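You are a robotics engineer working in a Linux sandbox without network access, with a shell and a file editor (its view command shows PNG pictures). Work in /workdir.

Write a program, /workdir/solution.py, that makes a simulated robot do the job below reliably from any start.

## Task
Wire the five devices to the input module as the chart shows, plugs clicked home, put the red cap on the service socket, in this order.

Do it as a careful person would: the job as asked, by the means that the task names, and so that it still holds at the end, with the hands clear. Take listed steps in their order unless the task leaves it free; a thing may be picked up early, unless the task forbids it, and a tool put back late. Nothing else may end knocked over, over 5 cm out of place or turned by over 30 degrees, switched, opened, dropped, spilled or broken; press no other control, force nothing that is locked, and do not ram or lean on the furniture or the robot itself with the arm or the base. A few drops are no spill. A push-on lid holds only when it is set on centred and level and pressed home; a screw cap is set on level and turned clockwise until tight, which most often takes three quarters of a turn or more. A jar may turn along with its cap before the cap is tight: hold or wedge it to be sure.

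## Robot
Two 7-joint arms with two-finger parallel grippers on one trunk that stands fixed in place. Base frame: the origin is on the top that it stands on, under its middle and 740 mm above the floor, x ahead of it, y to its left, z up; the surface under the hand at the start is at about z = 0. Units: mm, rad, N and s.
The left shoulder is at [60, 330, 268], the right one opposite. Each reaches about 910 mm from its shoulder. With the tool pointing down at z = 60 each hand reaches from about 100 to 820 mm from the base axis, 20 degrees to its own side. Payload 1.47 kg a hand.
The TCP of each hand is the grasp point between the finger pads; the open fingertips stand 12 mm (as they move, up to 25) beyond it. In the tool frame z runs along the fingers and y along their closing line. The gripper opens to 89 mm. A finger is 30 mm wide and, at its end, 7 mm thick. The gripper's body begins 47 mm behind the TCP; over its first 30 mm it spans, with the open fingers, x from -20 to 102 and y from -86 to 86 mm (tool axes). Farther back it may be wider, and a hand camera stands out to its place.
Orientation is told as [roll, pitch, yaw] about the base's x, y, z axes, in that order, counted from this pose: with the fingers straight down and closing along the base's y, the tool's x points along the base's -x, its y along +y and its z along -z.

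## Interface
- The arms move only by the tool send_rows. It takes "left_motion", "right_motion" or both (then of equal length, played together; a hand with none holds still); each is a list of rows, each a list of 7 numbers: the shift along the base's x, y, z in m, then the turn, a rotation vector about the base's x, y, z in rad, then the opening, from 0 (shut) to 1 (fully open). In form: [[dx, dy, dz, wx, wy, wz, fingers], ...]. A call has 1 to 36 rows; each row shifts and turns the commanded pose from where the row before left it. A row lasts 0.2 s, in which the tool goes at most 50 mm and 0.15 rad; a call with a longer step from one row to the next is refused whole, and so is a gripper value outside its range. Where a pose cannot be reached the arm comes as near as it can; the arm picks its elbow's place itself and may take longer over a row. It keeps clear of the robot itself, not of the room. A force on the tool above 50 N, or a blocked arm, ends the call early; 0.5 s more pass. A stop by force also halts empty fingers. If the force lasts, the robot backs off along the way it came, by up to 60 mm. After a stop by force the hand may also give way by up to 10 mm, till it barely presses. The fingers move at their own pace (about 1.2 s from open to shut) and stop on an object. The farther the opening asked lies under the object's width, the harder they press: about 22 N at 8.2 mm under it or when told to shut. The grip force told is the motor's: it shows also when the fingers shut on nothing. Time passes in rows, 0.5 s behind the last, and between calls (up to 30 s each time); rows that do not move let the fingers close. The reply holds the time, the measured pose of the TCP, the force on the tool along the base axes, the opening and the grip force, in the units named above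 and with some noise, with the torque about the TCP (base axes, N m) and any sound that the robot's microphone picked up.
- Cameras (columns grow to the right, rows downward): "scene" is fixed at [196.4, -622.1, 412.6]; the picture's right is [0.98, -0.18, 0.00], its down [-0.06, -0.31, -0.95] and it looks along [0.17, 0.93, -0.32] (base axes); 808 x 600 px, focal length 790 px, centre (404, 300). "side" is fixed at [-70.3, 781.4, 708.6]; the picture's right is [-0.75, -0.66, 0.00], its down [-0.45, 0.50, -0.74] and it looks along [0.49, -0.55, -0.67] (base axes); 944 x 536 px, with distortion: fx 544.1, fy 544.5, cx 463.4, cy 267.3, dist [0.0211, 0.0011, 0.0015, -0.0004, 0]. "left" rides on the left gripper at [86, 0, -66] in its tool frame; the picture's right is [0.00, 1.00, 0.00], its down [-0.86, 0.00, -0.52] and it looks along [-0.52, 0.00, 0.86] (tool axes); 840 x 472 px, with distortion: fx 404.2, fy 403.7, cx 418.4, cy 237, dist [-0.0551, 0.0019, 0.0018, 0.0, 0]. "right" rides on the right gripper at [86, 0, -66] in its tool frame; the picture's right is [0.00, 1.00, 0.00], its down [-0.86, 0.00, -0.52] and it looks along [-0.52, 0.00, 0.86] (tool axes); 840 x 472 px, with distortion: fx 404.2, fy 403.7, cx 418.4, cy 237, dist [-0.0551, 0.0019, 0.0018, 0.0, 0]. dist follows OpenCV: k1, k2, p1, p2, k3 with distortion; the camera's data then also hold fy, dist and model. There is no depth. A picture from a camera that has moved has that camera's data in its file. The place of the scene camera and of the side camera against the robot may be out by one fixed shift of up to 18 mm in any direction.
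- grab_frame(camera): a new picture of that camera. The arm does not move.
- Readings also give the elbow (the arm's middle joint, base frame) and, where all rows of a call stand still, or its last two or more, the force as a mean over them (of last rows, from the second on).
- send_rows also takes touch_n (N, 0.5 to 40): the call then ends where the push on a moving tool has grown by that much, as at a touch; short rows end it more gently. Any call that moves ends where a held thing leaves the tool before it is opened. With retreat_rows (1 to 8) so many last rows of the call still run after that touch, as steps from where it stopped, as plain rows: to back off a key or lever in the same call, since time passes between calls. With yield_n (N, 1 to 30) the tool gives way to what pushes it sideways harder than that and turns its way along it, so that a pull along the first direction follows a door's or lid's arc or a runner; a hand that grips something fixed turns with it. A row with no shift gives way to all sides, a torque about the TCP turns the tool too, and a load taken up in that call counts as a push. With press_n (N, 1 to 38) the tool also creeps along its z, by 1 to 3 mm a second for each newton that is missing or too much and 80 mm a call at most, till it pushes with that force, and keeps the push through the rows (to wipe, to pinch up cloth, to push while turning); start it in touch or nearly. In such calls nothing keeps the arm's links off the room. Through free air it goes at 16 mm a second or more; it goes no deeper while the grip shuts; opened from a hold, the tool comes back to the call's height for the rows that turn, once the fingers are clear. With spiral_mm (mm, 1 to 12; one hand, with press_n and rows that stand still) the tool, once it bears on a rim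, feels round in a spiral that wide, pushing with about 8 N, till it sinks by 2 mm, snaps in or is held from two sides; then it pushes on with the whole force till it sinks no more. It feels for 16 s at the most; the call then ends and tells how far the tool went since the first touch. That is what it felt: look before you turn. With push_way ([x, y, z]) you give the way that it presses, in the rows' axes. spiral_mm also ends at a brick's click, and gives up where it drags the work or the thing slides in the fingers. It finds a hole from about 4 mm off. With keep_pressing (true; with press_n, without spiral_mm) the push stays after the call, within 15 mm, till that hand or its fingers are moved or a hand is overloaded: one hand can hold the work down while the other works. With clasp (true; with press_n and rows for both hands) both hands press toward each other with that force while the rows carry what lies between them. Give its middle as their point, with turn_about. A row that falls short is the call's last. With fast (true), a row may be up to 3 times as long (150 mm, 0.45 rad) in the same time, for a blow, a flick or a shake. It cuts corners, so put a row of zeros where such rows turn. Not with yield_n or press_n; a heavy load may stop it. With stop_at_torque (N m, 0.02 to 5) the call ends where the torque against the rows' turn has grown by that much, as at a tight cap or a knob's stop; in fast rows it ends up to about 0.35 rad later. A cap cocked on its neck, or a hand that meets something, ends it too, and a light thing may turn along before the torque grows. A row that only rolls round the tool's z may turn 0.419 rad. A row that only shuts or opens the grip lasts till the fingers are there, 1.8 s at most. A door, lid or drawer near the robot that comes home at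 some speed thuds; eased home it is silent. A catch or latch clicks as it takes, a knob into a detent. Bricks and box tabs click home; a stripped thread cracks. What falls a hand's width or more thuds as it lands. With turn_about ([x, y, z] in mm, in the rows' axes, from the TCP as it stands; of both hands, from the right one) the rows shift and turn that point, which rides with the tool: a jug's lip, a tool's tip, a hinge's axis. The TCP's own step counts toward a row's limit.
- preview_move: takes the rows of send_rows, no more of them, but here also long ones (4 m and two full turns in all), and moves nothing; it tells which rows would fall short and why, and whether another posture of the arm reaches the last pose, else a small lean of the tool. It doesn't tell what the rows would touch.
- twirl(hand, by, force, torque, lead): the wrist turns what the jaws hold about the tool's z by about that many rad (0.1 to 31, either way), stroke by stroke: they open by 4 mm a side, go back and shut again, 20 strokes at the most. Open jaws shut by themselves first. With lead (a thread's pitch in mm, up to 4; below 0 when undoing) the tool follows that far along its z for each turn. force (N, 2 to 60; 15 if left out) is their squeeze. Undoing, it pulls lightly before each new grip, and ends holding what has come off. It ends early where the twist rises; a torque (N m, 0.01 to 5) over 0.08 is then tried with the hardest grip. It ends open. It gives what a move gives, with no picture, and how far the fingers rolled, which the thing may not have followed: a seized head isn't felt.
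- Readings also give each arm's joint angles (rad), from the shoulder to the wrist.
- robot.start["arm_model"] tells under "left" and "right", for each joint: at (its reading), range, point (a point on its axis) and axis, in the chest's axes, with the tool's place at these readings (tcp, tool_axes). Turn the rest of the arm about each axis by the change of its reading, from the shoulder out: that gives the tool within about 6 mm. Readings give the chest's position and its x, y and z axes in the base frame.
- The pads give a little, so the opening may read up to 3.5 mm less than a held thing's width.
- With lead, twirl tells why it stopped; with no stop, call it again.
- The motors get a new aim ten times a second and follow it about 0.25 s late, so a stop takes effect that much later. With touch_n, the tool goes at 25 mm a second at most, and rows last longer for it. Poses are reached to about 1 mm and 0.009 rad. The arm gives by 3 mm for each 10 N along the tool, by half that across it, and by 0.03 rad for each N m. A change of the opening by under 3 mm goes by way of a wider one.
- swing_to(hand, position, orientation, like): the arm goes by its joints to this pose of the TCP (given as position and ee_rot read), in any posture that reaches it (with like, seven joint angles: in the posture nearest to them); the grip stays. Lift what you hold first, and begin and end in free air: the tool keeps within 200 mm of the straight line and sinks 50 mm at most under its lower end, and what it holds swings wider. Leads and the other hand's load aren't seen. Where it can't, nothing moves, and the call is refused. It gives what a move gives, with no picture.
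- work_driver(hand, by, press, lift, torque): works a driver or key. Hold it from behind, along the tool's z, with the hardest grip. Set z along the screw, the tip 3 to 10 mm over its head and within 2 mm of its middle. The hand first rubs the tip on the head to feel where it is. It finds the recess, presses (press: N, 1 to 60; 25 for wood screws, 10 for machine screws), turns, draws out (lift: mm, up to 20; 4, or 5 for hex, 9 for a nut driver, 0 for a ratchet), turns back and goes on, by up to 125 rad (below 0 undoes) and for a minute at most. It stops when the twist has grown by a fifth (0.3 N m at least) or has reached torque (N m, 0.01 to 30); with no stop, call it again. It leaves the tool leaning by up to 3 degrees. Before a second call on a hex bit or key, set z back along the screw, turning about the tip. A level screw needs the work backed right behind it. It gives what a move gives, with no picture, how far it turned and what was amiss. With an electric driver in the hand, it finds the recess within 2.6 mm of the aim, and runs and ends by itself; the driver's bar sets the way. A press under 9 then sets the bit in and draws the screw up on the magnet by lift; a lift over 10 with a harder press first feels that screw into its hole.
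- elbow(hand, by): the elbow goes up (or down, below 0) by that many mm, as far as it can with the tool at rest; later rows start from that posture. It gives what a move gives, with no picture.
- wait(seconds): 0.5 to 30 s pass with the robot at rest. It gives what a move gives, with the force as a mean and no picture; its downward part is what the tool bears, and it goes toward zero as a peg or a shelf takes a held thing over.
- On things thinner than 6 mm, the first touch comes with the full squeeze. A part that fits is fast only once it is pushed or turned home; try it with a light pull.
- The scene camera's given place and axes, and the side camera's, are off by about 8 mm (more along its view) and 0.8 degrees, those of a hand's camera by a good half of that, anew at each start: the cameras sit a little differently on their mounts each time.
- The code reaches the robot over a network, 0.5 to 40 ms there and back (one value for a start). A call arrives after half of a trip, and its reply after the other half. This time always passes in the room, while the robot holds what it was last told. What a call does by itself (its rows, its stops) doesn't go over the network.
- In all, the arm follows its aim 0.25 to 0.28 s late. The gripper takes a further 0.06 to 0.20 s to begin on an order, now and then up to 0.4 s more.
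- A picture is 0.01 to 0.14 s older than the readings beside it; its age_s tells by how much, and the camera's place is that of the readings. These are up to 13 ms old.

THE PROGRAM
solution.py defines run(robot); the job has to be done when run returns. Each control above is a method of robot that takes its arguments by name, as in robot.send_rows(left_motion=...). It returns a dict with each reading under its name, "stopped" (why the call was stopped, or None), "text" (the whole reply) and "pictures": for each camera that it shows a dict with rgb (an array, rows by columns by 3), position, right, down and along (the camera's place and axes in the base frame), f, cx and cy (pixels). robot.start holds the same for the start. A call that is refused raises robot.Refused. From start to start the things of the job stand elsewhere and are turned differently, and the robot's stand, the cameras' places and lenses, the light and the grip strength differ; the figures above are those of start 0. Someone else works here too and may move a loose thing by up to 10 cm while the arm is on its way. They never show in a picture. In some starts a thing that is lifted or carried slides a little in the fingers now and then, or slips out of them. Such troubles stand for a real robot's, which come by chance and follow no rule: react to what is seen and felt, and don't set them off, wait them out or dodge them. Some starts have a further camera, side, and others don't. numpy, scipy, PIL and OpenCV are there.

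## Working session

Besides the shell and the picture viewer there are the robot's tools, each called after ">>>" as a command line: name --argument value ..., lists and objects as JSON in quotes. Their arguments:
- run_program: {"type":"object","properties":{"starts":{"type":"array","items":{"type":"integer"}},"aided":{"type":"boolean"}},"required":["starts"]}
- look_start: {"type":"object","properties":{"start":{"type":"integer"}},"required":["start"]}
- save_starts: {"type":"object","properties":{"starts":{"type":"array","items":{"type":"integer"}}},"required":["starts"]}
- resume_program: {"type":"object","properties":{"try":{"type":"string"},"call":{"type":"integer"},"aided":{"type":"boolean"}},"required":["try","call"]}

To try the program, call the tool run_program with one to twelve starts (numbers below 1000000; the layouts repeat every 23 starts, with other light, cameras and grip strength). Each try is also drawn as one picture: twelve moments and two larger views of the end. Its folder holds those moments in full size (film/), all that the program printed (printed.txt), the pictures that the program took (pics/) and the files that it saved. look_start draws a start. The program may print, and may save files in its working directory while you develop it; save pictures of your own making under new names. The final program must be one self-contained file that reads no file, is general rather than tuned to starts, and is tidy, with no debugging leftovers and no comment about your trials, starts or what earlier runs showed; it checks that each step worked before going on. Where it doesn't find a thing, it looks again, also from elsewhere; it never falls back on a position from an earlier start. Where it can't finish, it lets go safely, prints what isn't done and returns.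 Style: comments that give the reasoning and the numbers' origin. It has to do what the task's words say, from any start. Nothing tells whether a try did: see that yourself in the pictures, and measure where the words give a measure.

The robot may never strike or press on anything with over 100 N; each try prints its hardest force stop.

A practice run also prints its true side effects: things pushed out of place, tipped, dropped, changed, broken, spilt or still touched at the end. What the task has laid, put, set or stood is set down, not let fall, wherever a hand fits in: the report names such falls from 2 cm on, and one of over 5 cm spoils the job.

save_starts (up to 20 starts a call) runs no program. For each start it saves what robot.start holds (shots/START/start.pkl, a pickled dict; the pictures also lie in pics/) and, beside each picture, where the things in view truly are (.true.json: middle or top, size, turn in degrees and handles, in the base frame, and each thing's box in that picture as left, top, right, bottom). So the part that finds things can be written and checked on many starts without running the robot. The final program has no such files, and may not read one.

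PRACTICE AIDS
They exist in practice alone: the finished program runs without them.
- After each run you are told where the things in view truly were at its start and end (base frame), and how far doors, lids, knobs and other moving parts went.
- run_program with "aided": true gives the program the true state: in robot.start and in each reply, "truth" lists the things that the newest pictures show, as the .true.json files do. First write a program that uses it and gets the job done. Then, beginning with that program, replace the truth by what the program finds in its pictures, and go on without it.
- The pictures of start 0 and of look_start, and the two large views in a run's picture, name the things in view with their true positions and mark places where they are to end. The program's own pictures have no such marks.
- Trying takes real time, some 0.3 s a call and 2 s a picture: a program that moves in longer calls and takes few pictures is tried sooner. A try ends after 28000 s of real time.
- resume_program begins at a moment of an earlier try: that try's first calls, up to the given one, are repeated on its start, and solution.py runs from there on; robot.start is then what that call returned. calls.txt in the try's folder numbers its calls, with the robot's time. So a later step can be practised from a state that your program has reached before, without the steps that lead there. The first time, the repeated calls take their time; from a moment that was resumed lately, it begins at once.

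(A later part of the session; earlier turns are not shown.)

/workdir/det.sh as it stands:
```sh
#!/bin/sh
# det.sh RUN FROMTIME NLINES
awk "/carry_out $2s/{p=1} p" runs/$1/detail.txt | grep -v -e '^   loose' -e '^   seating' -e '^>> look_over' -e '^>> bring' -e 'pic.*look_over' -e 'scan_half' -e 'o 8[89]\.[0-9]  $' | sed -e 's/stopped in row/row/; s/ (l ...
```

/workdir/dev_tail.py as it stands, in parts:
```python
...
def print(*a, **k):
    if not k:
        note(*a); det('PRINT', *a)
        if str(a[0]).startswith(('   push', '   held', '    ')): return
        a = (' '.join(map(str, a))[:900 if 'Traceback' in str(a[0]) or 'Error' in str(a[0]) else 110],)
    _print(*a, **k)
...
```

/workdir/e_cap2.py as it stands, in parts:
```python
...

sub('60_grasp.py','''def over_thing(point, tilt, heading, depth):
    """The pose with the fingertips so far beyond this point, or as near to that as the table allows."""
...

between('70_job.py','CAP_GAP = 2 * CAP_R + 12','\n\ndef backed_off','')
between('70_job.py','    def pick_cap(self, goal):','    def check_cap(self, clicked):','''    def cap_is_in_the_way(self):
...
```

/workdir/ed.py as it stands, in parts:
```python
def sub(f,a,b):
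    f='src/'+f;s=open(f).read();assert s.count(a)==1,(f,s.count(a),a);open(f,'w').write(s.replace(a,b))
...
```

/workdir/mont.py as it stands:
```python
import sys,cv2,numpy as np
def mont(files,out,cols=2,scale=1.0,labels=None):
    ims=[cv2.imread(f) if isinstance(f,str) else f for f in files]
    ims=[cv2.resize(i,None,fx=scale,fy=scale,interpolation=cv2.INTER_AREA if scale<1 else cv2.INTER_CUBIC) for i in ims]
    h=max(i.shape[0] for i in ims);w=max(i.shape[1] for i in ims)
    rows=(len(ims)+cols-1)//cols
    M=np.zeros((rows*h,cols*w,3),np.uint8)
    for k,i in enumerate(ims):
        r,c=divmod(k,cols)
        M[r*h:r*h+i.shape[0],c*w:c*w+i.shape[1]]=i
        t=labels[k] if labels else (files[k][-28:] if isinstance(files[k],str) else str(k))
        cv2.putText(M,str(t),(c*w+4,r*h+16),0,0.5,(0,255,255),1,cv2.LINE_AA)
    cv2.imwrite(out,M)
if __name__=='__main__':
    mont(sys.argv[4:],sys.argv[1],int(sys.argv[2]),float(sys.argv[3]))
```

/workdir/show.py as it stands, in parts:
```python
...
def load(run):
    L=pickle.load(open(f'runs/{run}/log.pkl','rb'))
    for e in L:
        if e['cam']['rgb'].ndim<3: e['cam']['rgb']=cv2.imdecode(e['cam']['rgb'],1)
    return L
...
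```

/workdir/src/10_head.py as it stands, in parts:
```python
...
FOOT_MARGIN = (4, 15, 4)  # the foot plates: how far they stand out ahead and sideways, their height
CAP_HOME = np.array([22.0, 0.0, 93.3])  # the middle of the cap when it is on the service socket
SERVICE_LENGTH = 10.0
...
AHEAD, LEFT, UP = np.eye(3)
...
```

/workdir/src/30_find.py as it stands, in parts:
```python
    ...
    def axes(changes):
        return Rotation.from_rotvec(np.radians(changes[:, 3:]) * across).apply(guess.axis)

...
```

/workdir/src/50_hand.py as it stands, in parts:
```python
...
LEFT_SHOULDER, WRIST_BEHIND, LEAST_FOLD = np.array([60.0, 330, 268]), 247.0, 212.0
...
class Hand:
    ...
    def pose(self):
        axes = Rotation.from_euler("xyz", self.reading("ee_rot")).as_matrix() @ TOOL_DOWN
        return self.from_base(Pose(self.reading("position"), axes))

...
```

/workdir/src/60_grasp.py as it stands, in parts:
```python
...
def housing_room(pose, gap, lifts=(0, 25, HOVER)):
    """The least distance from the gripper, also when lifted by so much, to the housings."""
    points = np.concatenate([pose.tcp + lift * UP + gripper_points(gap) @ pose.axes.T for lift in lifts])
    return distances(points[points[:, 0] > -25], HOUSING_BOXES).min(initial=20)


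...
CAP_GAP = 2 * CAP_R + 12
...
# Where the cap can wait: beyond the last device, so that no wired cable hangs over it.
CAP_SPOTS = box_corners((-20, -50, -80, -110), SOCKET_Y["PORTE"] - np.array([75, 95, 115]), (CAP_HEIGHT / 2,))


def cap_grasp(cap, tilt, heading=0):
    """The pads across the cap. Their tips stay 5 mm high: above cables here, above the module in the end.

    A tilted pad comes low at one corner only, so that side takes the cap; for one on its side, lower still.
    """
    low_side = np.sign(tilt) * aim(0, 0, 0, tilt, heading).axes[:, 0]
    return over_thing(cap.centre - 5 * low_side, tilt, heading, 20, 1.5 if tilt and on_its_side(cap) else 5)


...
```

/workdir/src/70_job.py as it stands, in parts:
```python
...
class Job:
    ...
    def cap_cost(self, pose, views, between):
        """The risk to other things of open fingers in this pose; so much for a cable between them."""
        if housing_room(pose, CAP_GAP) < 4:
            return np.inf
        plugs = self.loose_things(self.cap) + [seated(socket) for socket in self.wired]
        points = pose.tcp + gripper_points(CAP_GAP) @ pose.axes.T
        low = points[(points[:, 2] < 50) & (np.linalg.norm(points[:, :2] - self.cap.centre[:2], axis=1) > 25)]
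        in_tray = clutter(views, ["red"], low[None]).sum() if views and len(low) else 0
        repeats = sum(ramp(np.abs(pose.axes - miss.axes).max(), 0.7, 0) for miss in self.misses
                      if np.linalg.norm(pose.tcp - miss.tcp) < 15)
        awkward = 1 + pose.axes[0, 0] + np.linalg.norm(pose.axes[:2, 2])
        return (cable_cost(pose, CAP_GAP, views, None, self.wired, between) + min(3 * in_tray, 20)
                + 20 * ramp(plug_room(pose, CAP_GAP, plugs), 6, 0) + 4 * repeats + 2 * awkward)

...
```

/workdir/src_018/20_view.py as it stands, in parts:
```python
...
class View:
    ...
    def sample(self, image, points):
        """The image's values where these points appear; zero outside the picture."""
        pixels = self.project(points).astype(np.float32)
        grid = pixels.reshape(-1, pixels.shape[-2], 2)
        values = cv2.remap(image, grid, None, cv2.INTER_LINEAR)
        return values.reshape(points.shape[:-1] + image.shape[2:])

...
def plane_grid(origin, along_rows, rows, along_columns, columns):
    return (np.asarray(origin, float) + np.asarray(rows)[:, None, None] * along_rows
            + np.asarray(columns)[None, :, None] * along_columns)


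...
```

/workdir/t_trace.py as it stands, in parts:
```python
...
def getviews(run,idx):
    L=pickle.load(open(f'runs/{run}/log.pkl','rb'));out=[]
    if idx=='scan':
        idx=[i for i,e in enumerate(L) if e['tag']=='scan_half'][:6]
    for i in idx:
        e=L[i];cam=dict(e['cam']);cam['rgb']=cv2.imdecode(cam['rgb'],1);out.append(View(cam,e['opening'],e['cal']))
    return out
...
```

View /workdir/v/a.png

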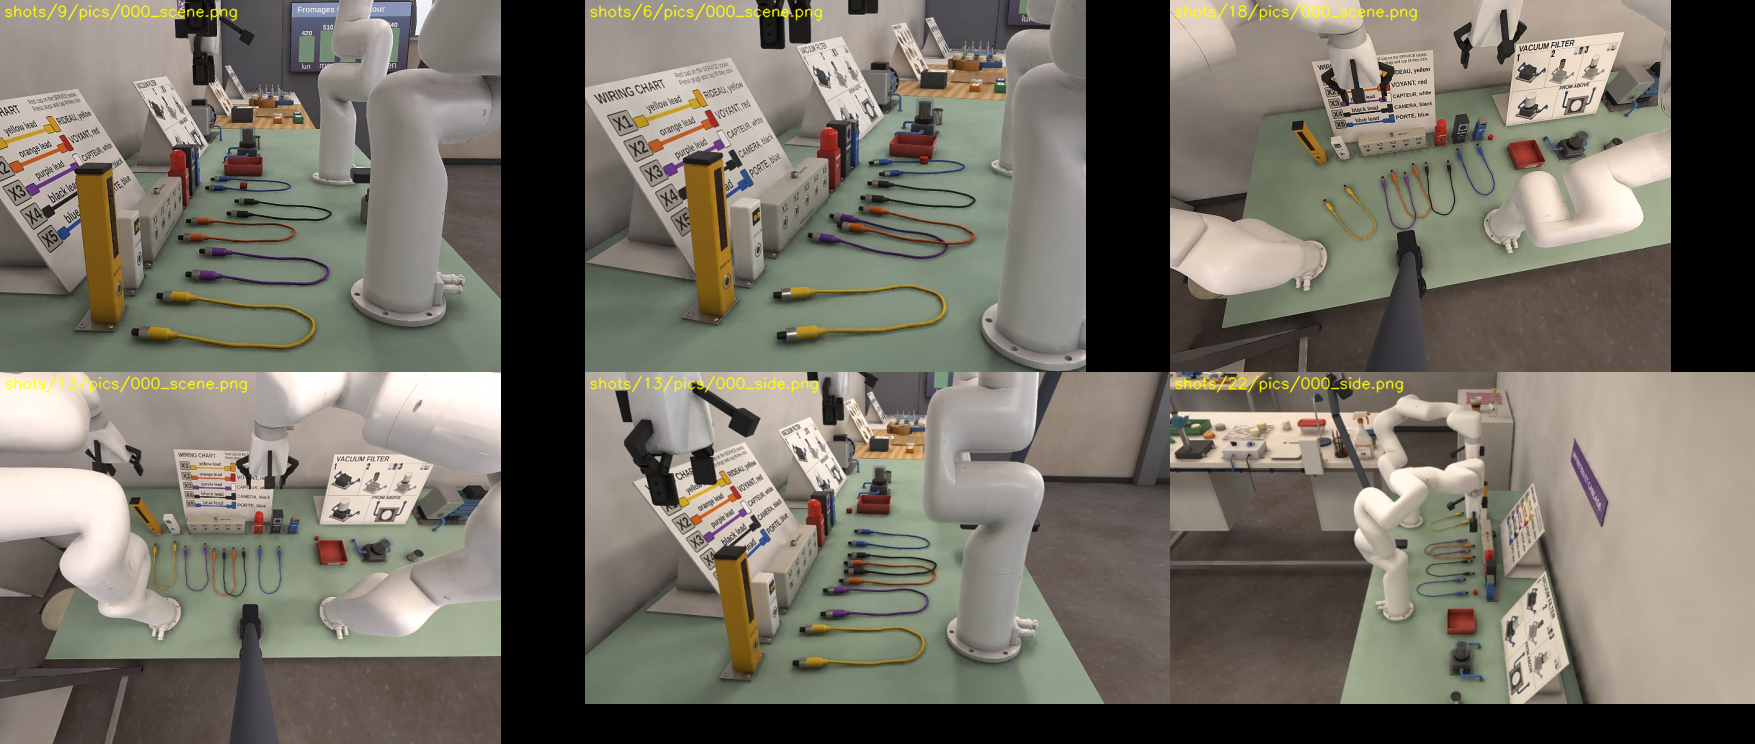

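```bash
cd /workdir && cat > t_b.py <<'E'
from t_trace import *
ims=[];labs=[]
X=np.arange(-260.,160,1);Y=np.arange(-320.,-760,-1)
for run,idx in (('019_start9',[19]),('019_start18',[15]),('019_start6',[15]),('017_start13',[62])):
    v=getviews(run,idx)[0]
    im=v.sample(v.rgb.astype(np.float32),plane_grid((0,0,0),AHEAD,X[::-1],LEFT,Y))[...,::-1].astype(np.uint8).copy()
    for x in range(-250,160,50): cv2.line(im,(0,int(X[-1]-x)),(12,int(X[-1]-x)),(0,255,255));cv2.putText(im,str(x),(12,int(X[-1]-x)+4),0,.35,(0,255,255))
    for y in range(-350,-760,-50): cv2.line(im,(int(Y[0]-y),408),(int(Y[0]-y),420),(0,255,255));cv2.putText(im,str(y),(int(Y[0]-y)-14,404),0,.35,(0,255,255))
    ims.append(im);labs.append(f'{run} {v.eye.round()}')
mont(ims,'v/a.png',4,1,labs)
# the sign in the fixed cameras
import json
for s,cam,px in ((13,'scene',[(516,242),(668,247),(536,134),(694,136)]),):
    d=json.load(open(f'shots/{s}/pics/000_{cam}.json'));print({k:d[k] for k in d})
E
python3 t_b.py; grep -A12 "pick_cap 97s" runs/019_start9/detail.txt | cut -c1-160
```

```text
{'position': [-83.2, 0.5, 763.4], 'right': [0.0051, -1.0, 0.0], 'down': [-0.8875, -0.0046, -0.4608], 'along': [0.4608, 0.0024, -0.8875], 'f': 301.9, 'cx': 404.0, 'cy': 300.0, 'age_s': 0.02}
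>> pick_cap 97s #22 ri cap (-18,-446,7 h0 p0 s0.87) t-45 h0 cost 2.1
   r 102.6 [  -3.6 -446.9   82.6] e [-0.2 -0.9  1.3] f [-0.4  1.  -0.9] o 31.2  
   pic 22 pick_cap
   fit_cap 4 [ -20.1 -446.1    9. ] 0 0.84 moved [-1.7 -0.1  1.9]
   r 105.2 [  -4.5 -444.9   46.7] e [0.5 1.2 0.4] f [ 0.3  0.8 -0.3] o 31.2 {'touch_n': 4} 
   r 107.7 [  -4.3 -446.4   30.4] e [ 0.7 -0.3  1.1] f [0.3 1.  0.8] o 31.2 {'touch_n': 4} 
   r 108.8 [  -4.3 -446.4   30.2] e  f [ 0.6  0.1 -0.8] o 18.7  
   r 112.5 [ -29.9 -464.4   59.4] e [-0.7  0.6 -2. ] f [ 0.4 -0.5 -0.5] o 18.7  
>> put_down 
   r 113.2 [ -29.1 -465.6   52.6] e [ 0.1 -0.6  1.2] f [ 1.5  0.2 -0.4] o 18.7  
   r 115.1 [ -29.  -465.7   38.2] e [ 0.2 -0.7  0.8] f [-1.1  0.4 -0.2] o 18.7 {'touch_n': 4} 
   r 116.1 [ -28.9 -465.7   38.2] e  f [-0.6 -0.3 -1. ] o 28.6  
   r 118.1 [ -46.9 -465.8  101.8] e [-0.9 -0.4 -0.7] f [ 0.3 -0.3  0.4] o 28.6  
```

View /workdir/v/a.png

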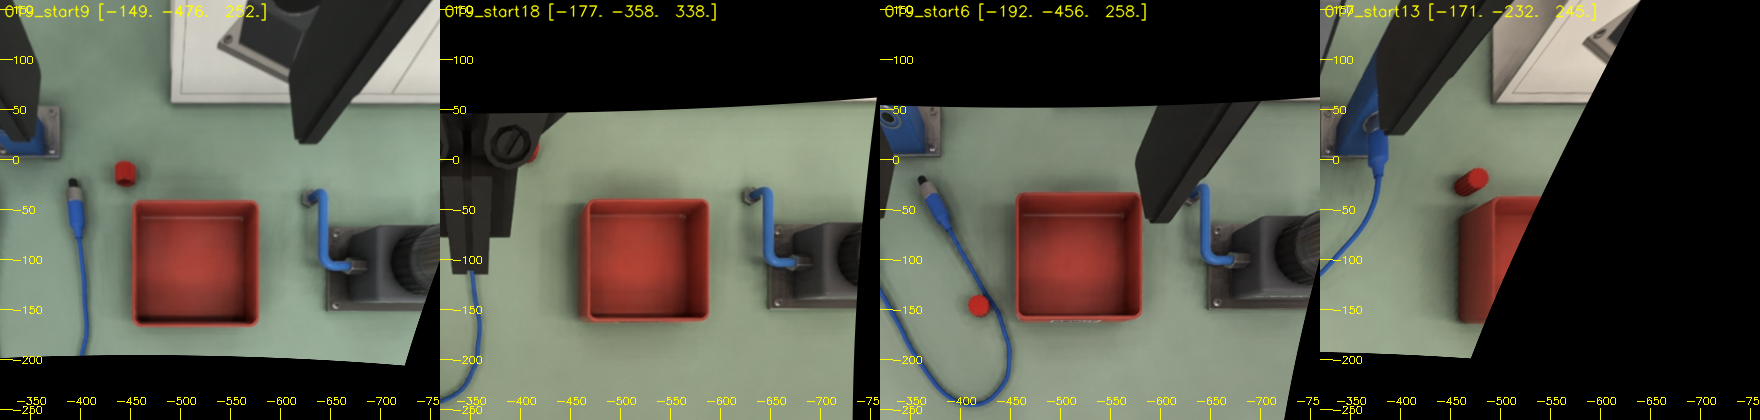

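```bash
cd /workdir && python3 - <<'E'
from ed import *
sub('10_head.py','CAP_HOME = ','''SIGN_FOOT, SIGN_SLOPE = (57, -490), 0.6  # a sign beyond the row's end: its near corner, and how it leans back
CAP_HOME = ''')
sub('60_grasp.py','np.array([75, 95, 115])','np.array([75, 90, 110])')
sub('60_grasp.py','''def cap_grasp(cap, tilt''','''def meets_sign(pose):
    """Whether the wrist, which is about 90 mm thick, would touch the sign."""
    x, y, z = pose.tcp - WRIST_BEHIND * pose.axes[:, 2]
    return y < SIGN_FOOT[1] + 45 and x - SIGN_SLOPE * z > SIGN_FOOT[0] - 55


def cap_grasp(cap, tilt''')
sub('70_job.py','if housing_room(pose, CAP_GAP) < 4:','if housing_room(pose, CAP_GAP) < 4 or meets_sign(pose):')
E
./build.sh && python3 chk.py
```

```text
undefined set()
unused set()
attr? set()
long [] 1861
```

>>> run_program --starts '[4,20,21,22,6,9,18,10]' --aided true

```text
start 4: the program ran to its end; ended at 579 s after 327 calls; force stops 0; side effects: none; picture: runs/020_start4/film.png
truly, at the start (base frame, mm): yellow lead middle [259.0, 285.0, 3.0]; yellow plug middle [373.0, 335.0, 8.0], turned -87.0 degrees; yellow plug middle [378.0, 247.0, 8.0], turned -87.0 degrees; orange lead middle [225.0, -5.0, 4.0]; orange plug middle [346.0, 19.0, 8.0], turned -99.0 degrees; orange plug middle [334.0, -70.0, 8.0], turned -100.0 degrees; purple lead middle [254.0, 29.0, 3.0]; purple plug middle [371.0, 71.0, 8.0], turned -91.0 degrees; purple plug middle [371.0, -18.0, 8.0], turned -92.0 degrees; black lead middle [198.0, -119.0, 3.0]; black plug middle [323.0, -116.0, 8.0], turned -109.0 degrees; black plug middle [294.0, -199.0, 8.0], turned -109.0 degrees; blue lead middle [241.0, -307.0, 3.0]; blue plug middle [359.0, -268.0, 8.0], turned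 -92.0 degrees; blue plug middle [356.0, -356.0, 8.0], turned -92.0 degrees; service socket middle [452.0, 0.0, 90.0], turned -90.0 degrees
truly, at the end (base frame, mm): yellow lead middle [305.0, 194.0, 25.0]; yellow plug middle [412.0, 290.0, 46.0], turned -90.0 degrees; yellow plug middle [412.0, 100.0, 46.0], turned -90.0 degrees; orange lead middle [312.0, -69.0, 29.0]; orange plug middle [412.0, 50.0, 46.0], turned -90.0 degrees; orange plug middle [412.0, -190.0, 45.0], turned -90.0 degrees; purple lead middle [307.0, 101.0, 24.0]; purple plug middle [412.0, 200.0, 46.0], turned -89.0 degrees; purple plug middle [412.0, 0.0, 46.0], turned -91.0 degrees; black lead middle [310.0, -159.0, 24.0]; black plug middle [412.0, -50.0, 46.0], turned -90.0 degrees; black plug middle [412.0, -270.0, 45.0], turned -90.0 degrees; blue lead middle [315.0, -225.0, 28.0]; blue plug middle [412.0, -100.0, 46.0], turned -89.0 degrees; blue plug middle [412.0, -350.0, 45.0], turned -90.0 degrees; service socket middle [452.0, 0.0, 90.0], turned -90.0 degrees
Setback: the plug does not go into PORTE.
All ten plugs are home and the cap is on.
cpu 125 MB 314 min 18

start 20: the program ran to its end; ended at 651 s after 364 calls; force stops 0; side effects: none; picture: runs/020_start20/film.png
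truly, at the start (base frame, mm): yellow lead middle [220.0, 522.0, 3.0]; yellow plug middle [345.0, 537.0, 8.0], turned -104.0 degrees; yellow plug middle [324.0, 451.0, 8.0], turned -104.0 degrees; orange lead middle [248.0, 252.0, 3.0]; orange plug middle [374.0, 255.0, 8.0], turned -106.0 degrees; orange plug middle [343.0, 173.0, 8.0], turned -110.0 degrees; purple lead middle [220.0, 329.0, 5.0]; purple plug middle [321.0, 403.0, 8.0], turned -70.0 degrees; purple plug middle [342.0, 331.0, 8.0], turned -73.0 degrees; black lead middle [253.0, 65.0, 3.0]; black plug middle [369.0, 111.0, 8.0], turned -89.0 degrees; black plug middle [370.0, 23.0, 8.0], turned -89.0 degrees; blue lead middle [200.0, -83.0, 3.0]; blue plug middle [293.0, 0.0, 8.0], turned -69.0 degrees; blue plug middle [324.0, -82.0, 8.0], turned -69.0 degrees; service socket middle [452.0, 250.0, 90.0], turned -90.0 degrees
truly, at the end (base frame, mm): yellow lead middle [306.0, 445.0, 24.0]; yellow plug middle [412.0, 540.0, 46.0], turned -90.0 degrees; yellow plug middle [412.0, 350.0, 46.0], turned -91.0 degrees; orange lead middle [312.0, 180.0, 28.0]; orange plug middle [412.0, 300.0, 46.0], turned -90.0 degrees; orange plug middle [412.0, 60.0, 46.0], turned -90.0 degrees; purple lead middle [305.0, 350.0, 28.0]; purple plug middle [413.0, 450.0, 45.0], turned -90.0 degrees; purple plug middle [412.0, 250.0, 46.0], turned -90.0 degrees; black lead middle [310.0, 92.0, 24.0]; black plug middle [412.0, 200.0, 46.0], turned -91.0 degrees; black plug middle [412.0, -20.0, 46.0], turned -91.0 degrees; blue lead middle [314.0, 24.0, 31.0]; blue plug middle [412.0, 150.0, 46.0], turned -90.0 degrees; blue plug middle [412.0, -100.0, 46.0], turned -90.0 degrees; service socket middle [452.0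, 250.0, 90.0], turned -90.0 degrees
Setback: something is in the fingers' way to the purple plug.
Setback: stopped in row 8 (left hand): the held thing left the tool; the commanded pose is now the measured on
All ten plugs are home and the cap is on.
cpu 141 MB 310 min 21

start 21: the program ran to its end; ended at 516 s after 300 calls; force stops 0; side effects: none; picture: runs/020_start21/film.png
truly, at the start (base frame, mm): yellow lead middle [238.0, 280.0, 3.0]; yellow plug middle [362.0, 295.0, 8.0], turned -104.0 degrees; yellow plug middle [340.0, 209.0, 8.0], turned -104.0 degrees; orange lead middle [249.0, -25.0, 3.0]; orange plug middle [366.0, 22.0, 8.0], turned -89.0 degrees; orange plug middle [366.0, -67.0, 8.0], turned -88.0 degrees; purple lead middle [248.0, -7.0, 4.0]; purple plug middle [355.0, 63.0, 8.0], turned -78.0 degrees; purple plug middle [369.0, -25.0, 8.0], turned -78.0 degrees; black lead middle [205.0, -166.0, 3.0]; black plug middle [323.0, -124.0, 8.0], turned -91.0 degrees; black plug middle [321.0, -212.0, 8.0], turned -91.0 degrees; blue lead middle [253.0, -380.0, 3.0]; blue plug middle [337.0, -289.0, 8.0], turned -63.0 degrees; blue plug middle [377.0, -367.0, 8.0], turned -63.0 degrees; service socket middle [452.0, 0.0, 90.0], turned -90.0 degrees
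truly, at the end (base frame, mm): yellow lead middle [305.0, 194.0, 23.0]; yellow plug middle [413.0, 290.0, 45.0], turned -90.0 degrees; yellow plug middle [412.0, 100.0, 46.0], turned -90.0 degrees; orange lead middle [313.0, -70.0, 26.0]; orange plug middle [412.0, 50.0, 45.0], turned -90.0 degrees; orange plug middle [412.0, -190.0, 45.0], turned -90.0 degrees; purple lead middle [305.0, 101.0, 28.0]; purple plug middle [413.0, 200.0, 45.0], turned -90.0 degrees; purple plug middle [412.0, 0.0, 46.0], turned -91.0 degrees; black lead middle [310.0, -159.0, 25.0]; black plug middle [412.0, -50.0, 46.0], turned -90.0 degrees; black plug middle [412.0, -270.0, 46.0], turned -91.0 degrees; blue lead middle [314.0, -226.0, 30.0]; blue plug middle [412.0, -100.0, 46.0], turned -89.0 degrees; blue plug middle [412.0, -350.0, 45.0], turned -90.0 degrees; service socket middle [452.0, 0.0, 90.0], turned -90.0 degrees
All ten plugs are home and the cap is on.
cpu 105 MB 314 min 16

start 22: the program ran to its end; ended at 531 s after 312 calls; force stops 0; side effects: none; picture: runs/020_start22/film.png
truly, at the start (base frame, mm): yellow lead middle [232.0, 305.0, 3.0]; yellow plug middle [317.0, 398.0, 8.0], turned -63.0 degrees; yellow plug middle [356.0, 319.0, 8.0], turned -63.0 degrees; orange lead middle [248.0, 63.0, 4.0]; orange plug middle [365.0, 108.0, 8.0], turned -90.0 degrees; orange plug middle [365.0, 20.0, 8.0], turned -90.0 degrees; purple lead middle [220.0, 90.0, 3.0]; purple plug middle [329.0, 152.0, 8.0], turned -81.0 degrees; purple plug middle [343.0, 65.0, 8.0], turned -81.0 degrees; black lead middle [238.0, -69.0, 3.0]; black plug middle [352.0, -17.0, 8.0], turned -86.0 degrees; black plug middle [358.0, -105.0, 8.0], turned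 -86.0 degrees; blue lead middle [204.0, -202.0, 3.0]; blue plug middle [317.0, -147.0, 8.0], turned -85.0 degrees; blue plug middle [325.0, -234.0, 8.0], turned -85.0 degrees; service socket middle [452.0, 100.0, 90.0], turned -90.0 degrees
truly, at the end (base frame, mm): yellow lead middle [305.0, 294.0, 23.0]; yellow plug middle [412.0, 390.0, 45.0], turned -90.0 degrees; yellow plug middle [412.0, 200.0, 45.0], turned -91.0 degrees; orange lead middle [313.0, 30.0, 26.0]; orange plug middle [412.0, 150.0, 45.0], turned -90.0 degrees; orange plug middle [412.0, -90.0, 45.0], turned -90.0 degrees; purple lead middle [306.0, 201.0, 26.0]; purple plug middle [412.0, 300.0, 46.0], turned -90.0 degrees; purple plug middle [412.0, 100.0, 46.0], turned -91.0 degrees; black lead middle [312.0, -66.0, 23.0]; black plug middle [412.0, 50.0, 46.0], turned -90.0 degrees; black plug middle [412.0, -170.0, 45.0], turned -90.0 degrees; blue lead middle [316.0, -126.0, 24.0]; blue plug middle [412.0, 0.0, 45.0], turned -90.0 degrees; blue plug middle [412.0, -250.0, 45.0], turned -90.0 degrees; service socket middle [452.0, 100.0, 90.0], turned -90.0 degrees
All ten plugs are home and the cap is on.
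cpu 117 MB 311 min 17

start 6: the program ran to its end; ended at 1564 s after 916 calls; force stops 2, the hardest at 50 N; side effects: none; picture: runs/020_start6/film.png
truly, at the start (base frame, mm): yellow lead middle [238.0, 323.0, 3.0]; yellow plug middle [323.0, 415.0, 8.0], turned -64.0 degrees; yellow plug middle [362.0, 336.0, 8.0], turned -64.0 degrees; orange lead middle [219.0, 79.0, 4.0]; orange plug middle [343.0, 110.0, 8.0], turned -93.0 degrees; orange plug middle [327.0, 24.0, 8.0], turned -96.0 degrees; purple lead middle [257.0, 131.0, 3.0]; purple plug middle [378.0, 162.0, 8.0], turned -96.0 degrees; purple plug middle [369.0, 75.0, 8.0], turned -96.0 degrees; black lead middle [225.0, -88.0, 3.0]; black plug middle [338.0, -35.0, 8.0], turned -86.0 degrees; black plug middle [345.0, -122.0, 8.0], turned -86.0 degrees; blue lead middle [256.0, -295.0, 3.0]; blue plug middle [338.0, -200.0, 8.0], turned -61.0 degrees; blue plug middle [380.0, -277.0, 8.0], turned -61.0 degrees; service socket middle [452.0, 100.0, 90.0], turned -90.0 degrees
truly, at the end (base frame, mm): yellow lead middle [305.0, 294.0, 24.0]; yellow plug middle [412.0, 390.0, 46.0], turned -90.0 degrees; yellow plug middle [412.0, 200.0, 45.0], turned -90.0 degrees; orange lead middle [312.0, 33.0, 26.0]; orange plug middle [412.0, 150.0, 45.0], turned -89.0 degrees; orange plug middle [412.0, -89.0, 45.0], turned -93.0 degrees; purple lead middle [307.0, 201.0, 23.0]; purple plug middle [412.0, 300.0, 45.0], turned -90.0 degrees; purple plug middle [412.0, 100.0, 45.0], turned -90.0 degrees; black lead middle [310.0, -68.0, 25.0]; black plug middle [412.0, 49.0, 46.0], turned -88.0 degrees; black plug middle [412.0, -170.0, 46.0], turned -90.0 degrees; blue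 lead middle [315.0, -123.0, 28.0]; blue plug middle [412.0, 0.0, 46.0], turned -89.0 degrees; blue plug middle [412.0, -249.0, 46.0], turned -91.0 degrees; service socket middle [452.0, 100.0, 90.0], turned -90.0 degrees
Setback: stopped in row 2 (right hand): the force on the tool passed its limit at 50 N (the readings are from 
The plug in PORTE is not quite home.
The plug in X5 is not quite home.
The plug in CAMERA is not quite home.
Setback: no way to take the plug for RIDEAU.
Setback: no way to take the plug for RIDEAU.
Setback: no way to take the plug for RIDEAU.
Setback: no way to take the plug for RIDEAU.
Setback: no way to take the plug for RIDEAU.
Setback: stopped in row 2 (left hand): the force on the tool passed its limit at 50 N (the readings are from a
The plug in X4 is not quite home.
All ten plugs are home and the cap is on.
cpu 307 MB 398 min 45

start 9: the program ran to its end; ended at 528 s after 325 calls; force stops 0; side effects: none; picture: runs/020_start9/film.png
truly, at the start (base frame, mm): yellow lead middle [255.0, 398.0, 3.0]; yellow plug middle [376.0, 431.0, 8.0], turned -95.0 degrees; yellow plug middle [367.0, 343.0, 8.0], turned -95.0 degrees; orange lead middle [265.0, 79.0, 3.0]; orange plug middle [381.0, 125.0, 8.0], turned -89.0 degrees; orange plug middle [382.0, 37.0, 8.0], turned -89.0 degrees; purple lead middle [219.0, 241.0, 3.0]; purple plug middle [339.0, 275.0, 8.0], turned -95.0 degrees; purple plug middle [331.0, 188.0, 8.0], turned -95.0 degrees; black lead middle [183.0, -41.0, 3.0]; black plug middle [304.0, -10.0, 8.0], turned -96.0 degrees; black plug middle [294.0, -97.0, 8.0], turned -96.0 degrees; blue lead middle [262.0, -255.0, 3.0]; blue plug middle [379.0, -208.0, 8.0], turned -91.0 degrees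; blue plug middle [377.0, -298.0, 8.0], turned -84.0 degrees; service socket middle [452.0, 100.0, 90.0], turned -90.0 degrees
truly, at the end (base frame, mm): yellow lead middle [305.0, 294.0, 24.0]; yellow plug middle [412.0, 390.0, 45.0], turned -90.0 degrees; yellow plug middle [412.0, 200.0, 45.0], turned -90.0 degrees; orange lead middle [314.0, 30.0, 25.0]; orange plug middle [412.0, 150.0, 45.0], turned -90.0 degrees; orange plug middle [412.0, -90.0, 46.0], turned -90.0 degrees; purple lead middle [307.0, 200.0, 24.0]; purple plug middle [412.0, 300.0, 46.0], turned -90.0 degrees; purple plug middle [412.0, 100.0, 46.0], turned -90.0 degrees; black lead middle [310.0, -62.0, 23.0]; black plug middle [412.0, 50.0, 45.0], turned -89.0 degrees; black plug middle [412.0, -170.0, 46.0], turned -90.0 degrees; blue lead middle [314.0, -127.0, 30.0]; blue plug middle [412.0, 0.0, 46.0], turned -89.0 degrees; blue plug middle [412.0, -250.0, 46.0], turned -90.0 degrees; service socket middle [452.0, 100.0, 90.0], turned -90.0 degrees
All ten plugs are home and the cap is on.
cpu 110 MB 313 min 17

start 18: the program ran to its end; ended at 560 s after 325 calls; force stops 0; side effects: none; picture: runs/020_start18/film.png
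truly, at the start (base frame, mm): yellow lead middle [166.0, 164.0, 3.0]; yellow plug middle [241.0, 264.0, 8.0], turned -58.0 degrees; yellow plug middle [288.0, 189.0, 8.0], turned -58.0 degrees; orange lead middle [212.0, -48.0, 3.0]; orange plug middle [319.0, 17.0, 8.0], turned -79.0 degrees; orange plug middle [335.0, -70.0, 8.0], turned -79.0 degrees; purple lead middle [182.0, 6.0, 4.0]; purple plug middle [296.0, 58.0, 8.0], turned -87.0 degrees; purple plug middle [301.0, -29.0, 8.0], turned -86.0 degrees; black lead middle [211.0, -148.0, 3.0]; black plug middle [331.0, -114.0, 8.0], turned -95.0 degrees; black plug middle [323.0, -202.0, 8.0], turned -95.0 degrees; blue lead middle [261.0, -312.0, 3.0]; blue plug middle [373.0, -257.0, 8.0], turned -84.0 degrees; blue plug middle [382.0, -344.0, 8.0], turned -84.0 degrees; service socket middle [452.0, 0.0, 90.0], turned -90.0 degrees
truly, at the end (base frame, mm): yellow lead middle [305.0, 195.0, 24.0]; yellow plug middle [412.0, 290.0, 46.0], turned -90.0 degrees; yellow plug middle [412.0, 100.0, 46.0], turned -91.0 degrees; orange lead middle [313.0, -70.0, 27.0]; orange plug middle [412.0, 50.0, 46.0], turned -90.0 degrees; orange plug middle [412.0, -190.0, 45.0], turned -90.0 degrees; purple lead middle [305.0, 99.0, 30.0]; purple plug middle [412.0, 200.0, 46.0], turned -90.0 degrees; purple plug middle [412.0, 0.0, 46.0], turned -90.0 degrees; black lead middle [310.0, -159.0, 24.0]; black plug middle [412.0, -50.0, 45.0], turned -90.0 degrees; black plug middle [412.0, -270.0, 46.0], turned -90.0 degrees; blue lead middle [314.0, -226.0, 30.0]; blue plug middle [412.0, -100.0, 45.0], turned -90.0 degrees; blue plug middle [412.0, -350.0, 46.0], turned -90.0 degrees; service socket middle [452.0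, 0.0, 90.0], turned -90.0 degrees
Setback: stopped in row 7 (right hand): the held thing left the tool; the commanded pose is now the measured o
All ten plugs are home and the cap is on.
cpu 126 MB 311 min 18

start 10: the program ran to its end; ended at 676 s after 371 calls; force stops 0; side effects: none; picture: runs/020_start10/film.png
truly, at the start (base frame, mm): yellow lead middle [149.0, 148.0, 3.0]; yellow plug middle [260.0, 205.0, 8.0], turned -84.0 degrees; yellow plug middle [270.0, 117.0, 8.0], turned -84.0 degrees; orange lead middle [212.0, -56.0, 3.0]; orange plug middle [313.0, 17.0, 8.0], turned -75.0 degrees; orange plug middle [337.0, -67.0, 8.0], turned -76.0 degrees; purple lead middle [259.0, 162.0, 7.0]; purple plug middle [380.0, 188.0, 8.0], turned -101.0 degrees; purple plug middle [363.0, 101.0, 8.0], turned -101.0 degrees; black lead middle [229.0, -88.0, 4.0]; black plug middle [362.0, -125.0, 8.0], turned -119.0 degrees; black plug middle [284.0, -188.0, 8.0], turned -125.0 degrees; blue lead middle [260.0, -301.0, 3.0]; blue plug middle [375.0, -253.0, 8.0], turned -88.0 degrees; blue plug middle [379.0, -340.0, 8.0], turned -88.0 degrees; service socket middle [452.0, 0.0, 90.0], turned -90.0 degrees
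truly, at the end (base frame, mm): yellow lead middle [305.0, 195.0, 24.0]; yellow plug middle [412.0, 290.0, 45.0], turned -90.0 degrees; yellow plug middle [412.0, 100.0, 46.0], turned -90.0 degrees; orange lead middle [314.0, -71.0, 23.0]; orange plug middle [412.0, 50.0, 45.0], turned -89.0 degrees; orange plug middle [412.0, -190.0, 45.0], turned -90.0 degrees; purple lead middle [321.0, 95.0, 28.0]; purple plug middle [412.0, 199.0, 45.0], turned -89.0 degrees; purple plug middle [412.0, 0.0, 45.0], turned -90.0 degrees; black lead middle [310.0, -161.0, 24.0]; black plug middle [412.0, -50.0, 46.0], turned -90.0 degrees; black plug middle [412.0, -271.0, 46.0], turned -89.0 degrees; blue lead middle [315.0, -225.0, 27.0]; blue plug middle [412.0, -100.0, 45.0], turned -90.0 degrees; blue plug middle [412.0, -350.0, 45.0], turned -90.0 degrees; service socket middle [452.0, 0.0, 90.0], turned -90.0 degrees
Setback: the plug does not go into X1.
All ten plugs are home and the cap is on.
cpu 148 MB 312 min 22
```

```bash
cd /workdir && cat runs/020_start6/sum.txt | cut -c1-140
```

```text
stock 10 [] (-149,-421,8 h0 p90 s0.93)
66s #17 ri blue PORTE (-50,-377,7 h28 p-0 s0.98)  
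110s #23 ri orange VOYANT (-102,-76,8 h-6 p-1 s0.99)  
141s #27 li purple CAPTEUR (-52,62,8 h-6 p-2 s0.98)  
174s #31 li yellow X1 (-68,235,8 h26 p-3 s0.98)  
   cost 2.0 gap 20.0 (-14,-0,20 h180 p10 s0.00)
206s #35 li orange X2 (-85,14,9 h37 p-6 s0.97)  
239s #39 li purple X3 (-64,-32,8 h-45 p-3 s0.99)  ora40
273s #43 li black X4 (-92,-135,8 h5 p-2 s0.89)  ora10
303s #47 ri blue X5 (-84,-286,8 h4 p-2 s0.99)  
339s #51 ri black CAMERA (-82,-219,8 h-28 p-2 s0.95)  blu48
   push plug_in no snap [ -20.1 -269.7   62.3]
Setback: stopped in row 2 (right hand): the force on the tool passed its limit at 50 N (the readings are from after the stop); the commanded
    362.5 recover ['heard: pop']
410s #61 li yellow RIDEAU (-105,312,8 h45 p-2 s0.97)  
440s #65 li orange VOYANT (-18,-190,47 h-1 p2 s0.76)  blu89
   DRAW worth 9.1 -> (-19,-177,47 h-1 p2 s0.76) 
468s #67 li orange VOYANT (-18,-188,47 h-5 p9 s0.78)  blu85
   DRAW worth 9.6 -> (-24,-186,47 h-5 p9 s0.78) 
498s #69 li orange VOYANT (-18,-188,45 h-5 p2 s0.76)  blu84
   DRAW worth 9.2 -> (-23,-184,45 h-5 p2 s0.76) 
531s #71 li orange VOYANT (-20,-188,48 h-5 p9 s0.78)  blu83
   cost 9.0 gap 20.0 (-3,0,17 h180 p10 s0.00)
   push carry_out no snap [ -24.6 -187.5   65.5]
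571s #74 ri blue PORTE (-18,-350,46 h-0 p0 s0.74)  
   DRAW worth 8.5 -> (-22,-341,46 h-0 p0 s0.74) 
598s #76 ri blue PORTE (-18,-348,45 h-4 p1 s0.74)  
   DRAW worth 8.6 -> (-22,-342,45 h-4 p1 s0.74) 
625s #78 ri blue PORTE (-18,-349,44 h-5 p2 s0.74)  
   DRAW worth 8.7 -> (-21,-344,44 h-5 p2 s0.74) 
651s #80 ri blue PORTE (-19,-348,45 h-4 p2 s0.77)  
   cost 8.3 gap 25.0 (-6,-0,18 h180 p10 s0.00)
   push carry_out no snap [ -27.5 -348.2   63.3]
683s #83 ri black CAMERA (-77,-271,8 h-42 p-1 s0.95)  blu84
   DRAW worth 0.0 -> (-116,-232,8 h-42 p-1 s0.95) 
    708.1 bring_arm ['heard: pop']
714s #85 ri black CAMERA (-119,-235,8 h-45 p-4 s0.91)  blu1
The plug in PORTE is not quite home.
The plug in X5 is not quite home.
767s #95 li blue X5 (-29,-169,8 h26 p1 s0.81) HOOKED ora1
   DRAW worth 29.3 -> (-70,-184,8 h26 p1 s0.81) 
    789.9 bring_arm ['heard: pop, thud']
The plug in CAMERA is not quite home.
stock 3 [] (-149,-420,8 h0 p90 s0.94)
833s #105 ri blue X5 (-219,-157,8 h80 p-3 s0.99)  
890s #115 li purple CAPTEUR (-18,200,46 h1 p-0 s0.83)  yel133
   DRAW worth 5.8 -> (-22,195,46 h1 p-0 s0.83) 
915s #117 li purple CAPTEUR (-18,198,44 h4 p0 s0.83)  yel130
   cost 6.6 gap 25.0 (-6,0,18 h180 p10 s0.00)
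   push carry_out no snap [-24.8 199.4  61.9]
951s #120 li yellow RIDEAU (-18,290,46 h-1 p0 s0.69)  
   DRAW worth 6.2 -> (-23,288,46 h-1 p0 s0.69) 
974s #122 li yellow RIDEAU (-18,288,45 h4 p0 s0.71)  
Setback: no way to take the plug for RIDEAU.
983s #124 ri blue PORTE (-19,-349,46 h-2 p1 s0.76)  
   cost 9.0 gap 25.0 (-6,-0,18 h-180 p10 s0.00)
   push carry_out no snap [ -25.8 -349.    62.2]
1016s #127 li black CAMERA (-349,-223,7 h-125 p-0 s0.69)  
   cost 2.0 gap 25.0 (6,0,18 h-0 p-10 s0.00)
   lay (-80,-270,8 h0 p0 s0.00)
1049s #130 ri black CAMERA (-70,-270,9 h-31 p-2 s0.95)  
1085s #134 li yellow RIDEAU (-18,288,46 h4 p0 s0.71)  
   DRAW worth 6.6 -> (-21,287,46 h4 p0 s0.71) 
1110s #136 li yellow RIDEAU (-18,289,45 h4 p1 s0.71)  
   DRAW worth 6.5 -> (-20,285,45 h4 p1 s0.71) 
1141s #138 lo yellow RIDEAU (-18,289,45 h4 p0 s0.71)  
Setback: no way to take the plug for RIDEAU.
1150s #140 lo yellow RIDEAU (-18,289,44 h4 p0 s0.71)  
   DRAW worth 6.7 -> (-20,285,44 h4 p0 s0.71) 
1175s #142 lo yellow RIDEAU (-18,288,45 h4 p0 s0.71)  
Setback: no way to take the plug for RIDEAU.
1191s #144 li yellow RIDEAU (-19,288,45 h4 p0 s0.71)  
   DRAW worth 6.2 -> (-21,286,45 h4 p0 s0.71) 
1222s #146 lo yellow RIDEAU (-19,289,45 h5 p0 s0.72)  
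Setback: no way to take the plug for RIDEAU.
1230s #148 lo yellow RIDEAU (-19,288,44 h4 p0 s0.72)  
   DRAW worth 6.2 -> (-21,285,44 h4 p0 s0.72) 
1257s #150 lo yellow RIDEAU (-19,288,45 h4 p0 s0.72)  
   DRAW worth 6.3 -> (-21,286,45 h4 p0 s0.72) 
1282s #152 lo yellow RIDEAU (-19,288,45 h4 p1 s0.72)  
Setback: no way to take the plug for RIDEAU.
1299s #154 li yellow RIDEAU (-19,288,45 h4 p1 s0.73)  
   DRAW worth 6.2 -> (-21,285,45 h4 p1 s0.73) 
1323s #156 li yellow RIDEAU (-20,288,45 h4 p0 s0.73)  
   DRAW worth 6.8 -> (-21,285,45 h4 p0 s0.73) 
1347s #158 li yellow RIDEAU (-20,288,45 h4 p1 s0.74)  
   cost 6.0 gap 25.0 (-6,-0,19 h180 p17 s0.00)
   push carry_out no snap [-27.9 287.7  61. ]
Setback: stopped in row 2 (left hand): the force on the tool passed its limit at 50 N (the readings are from after the stop); the commanded 
    1369.4 recover ['heard: pop']
1400s #167 li purple CAPTEUR (-17,200,45 h0 p0 s0.83)  
   cost 6.2 gap 25.0 (-6,-0,18 h-180 p10 s0.00)
   push carry_out no snap [-24.4 200.   62. ]
1426s #170 li yellow RIDEAU (-77,289,8 h33 p-3 s0.98)  
The plug in X4 is not quite home.
1476s #180 ri black X4 (-18,-51,46 h3 p-0 s0.71)  ora126
   cost 1.8 gap 25.0 (-3,-0,17 h-180 p10 s0.00)
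   push carry_out no snap [-21.4 -51.2  64.2]
1532s #189 ri cap (-149,-420,9 h0 p90 s0.95) t-0 h-45 cost 0.9
clicked True
All ten plugs are home and the cap is on.
```

```bash
cd /workdir && ./det.sh 020_start6 339 32; echo ...; ./det.sh 020_start6 1347 22; echo ...; ./det.sh 020_start6 683 24
```

```text
>> carry_out 339s #51 ri black CAMERA (-82,-219,8 h-28 p-2 s0.95)  blu48
>> draw_out 
>> pick 
   r 344.7 [ -90.5 -217.8   78.3] e [-1.4 -2.3  0.2] f [0.4 0.3 0.7] o 25.2  
   pic 51 pick
   r 347.1 [ -89.  -216.    43.2] e [ 0.1 -0.5  0.1] f [-0.1  0.  -0.6] o 25.2 T4} 
   r 349.7 [ -89.2 -214.6   26.4] e [-0.1  0.9  0.3] f [-0.5 -1.5  2.5] o 25.2 T4} 
   r 351.0 [ -89.3 -214.7   26.5] e  f [-1.2  0.2  0.9] o 15.7  
>> plug_in 
   r 353.8 [ -59.6 -272.3   61.9] e [-0.1 -2.3 -1.2] f [ 0.1  0.4 -0.2] o 15.7  
   pic 52 plug_in
   held (-51,-272,43 h-0 p2 s0.84) nose moved [ 0.  -0.1  0.2]
   r 356.1 [ -41.1 -269.4   64.3] e [0.9 0.7 0.2] f [ 0.5  0.1 -0.6] o 15.7  
   r 360.7 [ -20.1 -269.7   62.3] e  f [ 1.3  1.7 -2.1] o 15.3 {'press_n': 20, 'spiral_mm': 5} ['the right tool went since the first touch: [11.8, 0.3, -2.2]', 'heard: sn
PRINT    push plug_in no snap [ -20.1 -269.7   62.3]
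PRINT Setback: row 2: the force on the tool passed its limit at 50 N (the readings are from after the stop); the commanded pose is now the measured one.
>> recover 
   r 362.5 [ -85.8 -269.8   62.4] e [-0.8 -0.1  0.1] f [ 0.   0.  -0.1] o 15.3  ['heard: pop']
>> put_down 
   r 363.4 [ -85.2 -270.5   41.3] e [-0.2 -0.8 -0.2] f [ 0.6 -0.2 -0.1] o 15.3  
   r 365.1 [ -84.3 -269.3   27.9] e [0.7 0.4 0.4] f [ 0.1  0.1 -0.5] o 15.3 T4} 
   r 366.3 [ -84.2 -269.3   27.8] e  f [-0.1  1.   0.5] o 24.9  
   r 367.6 [-100.1 -269.    92.1] e [ 0.2  0.5 -0.2] f [ 0.5  1.1 -0.2] o 24.9  
>> check_wiring 
   r 369.9 [ -99.8 -481.9  330.8] e [-0.7 -2.   1.4] f [-0.2 -0.8 -0.4] o 24.9  
   posture right ('inward',) 369.9 [1.04, -1.08, -0.66, 2.29, -0.59, 1.78, -2.6]
   pic 53 check_wiring
   pic 54 check_wiring
   posture left ('inward',) 378.3 [0.88, -0.98, -0.62, 2.31, -0.51, 1.7, -2.7]
   pic 55 check_wiring
   pic 56 check_wiring
   posture left ('inward',) 386.6 [0.93, -1.0, -0.64, 2.3, -0.52, 1.71, -2.68]
...
>> carry_out 1347s #158 li yellow RIDEAU (-20,288,45 h4 p1 s0.74)  
>> draw_out 
>> pick    cost 6.0 gap 25.0 (-6,-0,19 h180 p17 s0.00)
   l 1351.6 [-33.5 288.8 112.6] e [-2.5  1.2 -0.2] f [-0.6  0.3 -0.4] o 24.9  
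   pic 158 pick
   l 1354.1 [-29.3 288.9  78.4] e [1.7 1.3 0.6] f [ 0.  -0.7 -0.5] o 24.9 T4} 
   l 1356.8 [-31.1 286.5  60.5] e [-0.1 -1.1 -0.3] f [-0.4 -0.5 -1.3] o 24.9 T4} 
   l 1358.1 [-31.2 286.9  60.5] e  f [-0.8  1.8  0.5] o 15.6  
   l 1367.8 [-27.9 287.7  61. ] e  f [ 2.8  0.8 -9.5] o 15.1 {'press_n': 20, 'spiral_mm': 5} ['the left tool went since the first touch: [3.0, 1.0, 0.6]', 'row 2: the for
PRINT    push carry_out no snap [-27.9 287.7  61. ]
PRINT Setback: row 2: the force on the tool passed its limit at 50 N (the readings are from after the stop); the commanded pose is now the measured one.
>> recover 
   l 1369.4 [-85.4 287.2  60.4] e [-0.4 -0.6 -0.6] f [ 1.1  0.6 -0.5] o 15.1  ['heard: pop']
>> put_down 
   l 1370.2 [-84.9 288.6  43.4] e [0.1 0.8 1.8] f [-0.6 -0.2  0.3] o 15.1  
   l 1372.4 [-85.1 288.4  27.4] e [-0.1  0.6 -0.2] f [-0.7 -0.5  0.9] o 15.1 T4} ['row 7: TOUCH']
   l 1373.7 [-85.1 288.4  27.4] e  f [ 0.1  0.5 -0.2] o 24.9  
   l 1375.0 [-101.   286.3   92.3] e [ 0.1 -1.6  0.4] f [-0.2 -0.3  0. ] o 24.9  
>> check_wiring 
   l 1376.7 [-102.1  280.4  331.1] e [-2.2  0.8  1.3] f [0.  0.  0.3] o 24.9  
   posture left ('inward',) 1376.7 [0.78, -0.93, -0.58, 2.32, -0.45, 1.66, -2.78]
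   pic 159 check_wiring
...
>> carry_out 683s #83 ri black CAMERA (-77,-271,8 h-42 p-1 s0.95)  blu84
>> draw_out 
   r 691.1 [-112.3 -240.6   76.5] e [-0.6 -1.1  0.2] f [ 1.6 -0.5 -0.7] o 15.6  
   r 693.2 [-111.7 -239.    40.9] e [ 0.   0.5 -0.4] f [ 0.5  0.  -0.1] o 15.6 T4} 
   r 695.9 [-111.7 -239.5   24.6] e [0.  0.  0.3] f [-0.5  0.6  1.8] o 15.6 T4} ['row 10: TOUCH']
   r 697.3 [-111.7 -239.5   24.5] e  f [ 0.5 -0.2 -1. ] o 3.5  
   r 700.2 [-150.2 -200.4   35.6] e [0.3 0.2 1.1] f [ 0.1 -0.7 -0.5] o 3.5 T5} 
>> put_down 
   r 700.9 [-150.1 -200.7   38.9] e [ 0.1 -0.3 -0.6] f [-0.4 -0.6  0.7] o 3.5  
   r 702.6 [-151.  -200.8   26.8] e [-0.8 -0.4  1.3] f [ 1.   0.6 -0.3] o 3.5 T4} 
   r 703.8 [-150.8 -200.9   26.6] e  f [ 2.5  0.9 -0.1] o 13.2  
   r 705.1 [-159.3 -200.3   89.9] e [ 1.6  0.5 -1.7] f [ 4.1  1.5 -0.7] o 13.2  
   choice ('CAMERA', '(-116,-232,8 h-42 p-1 s0.95)', 2)
   r 708.1 [-101.7 -479.8  330.3] e [-2.6  0.1  0.9] f [ 0.5 -0.8  1.2] o 13.5  ['heard: pop']
   posture right ('inward',) 709.3 [0.89, -0.98, -0.62, 2.31, -0.51, 1.7, -2.7]
   choice ('CAMERA', '(-119,-235,8 h-45 p-4 s0.91)', 2)
>> carry_out 714s #85 ri black CAMERA (-119,-235,8 h-45 p-4 s0.91)  blu1
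>> draw_out 
>> pick 
   r 719.3 [-124.7 -229.7   77.8] e [ 0.1 -0.2 -0. ] f [ 0.2 -0.9  0.7] o 24.7  
   pic 85 pick
   r 721.8 [-123.2 -231.3   44.4] e [ 1.5 -1.7  1.6] f [0.7 0.3 0.9] o 24.7 T4} 
   r 725.0 [-125.5 -229.    26.1] e [-0.8  0.6  0.3] f [ 0.2 -0.1 -0.6] o 24.7 T4} ['row 12: TOUCH']
   r 726.1 [-125.5 -229.    26.2] e  f [-0.6  0.5  0.1] o 15.4  
```

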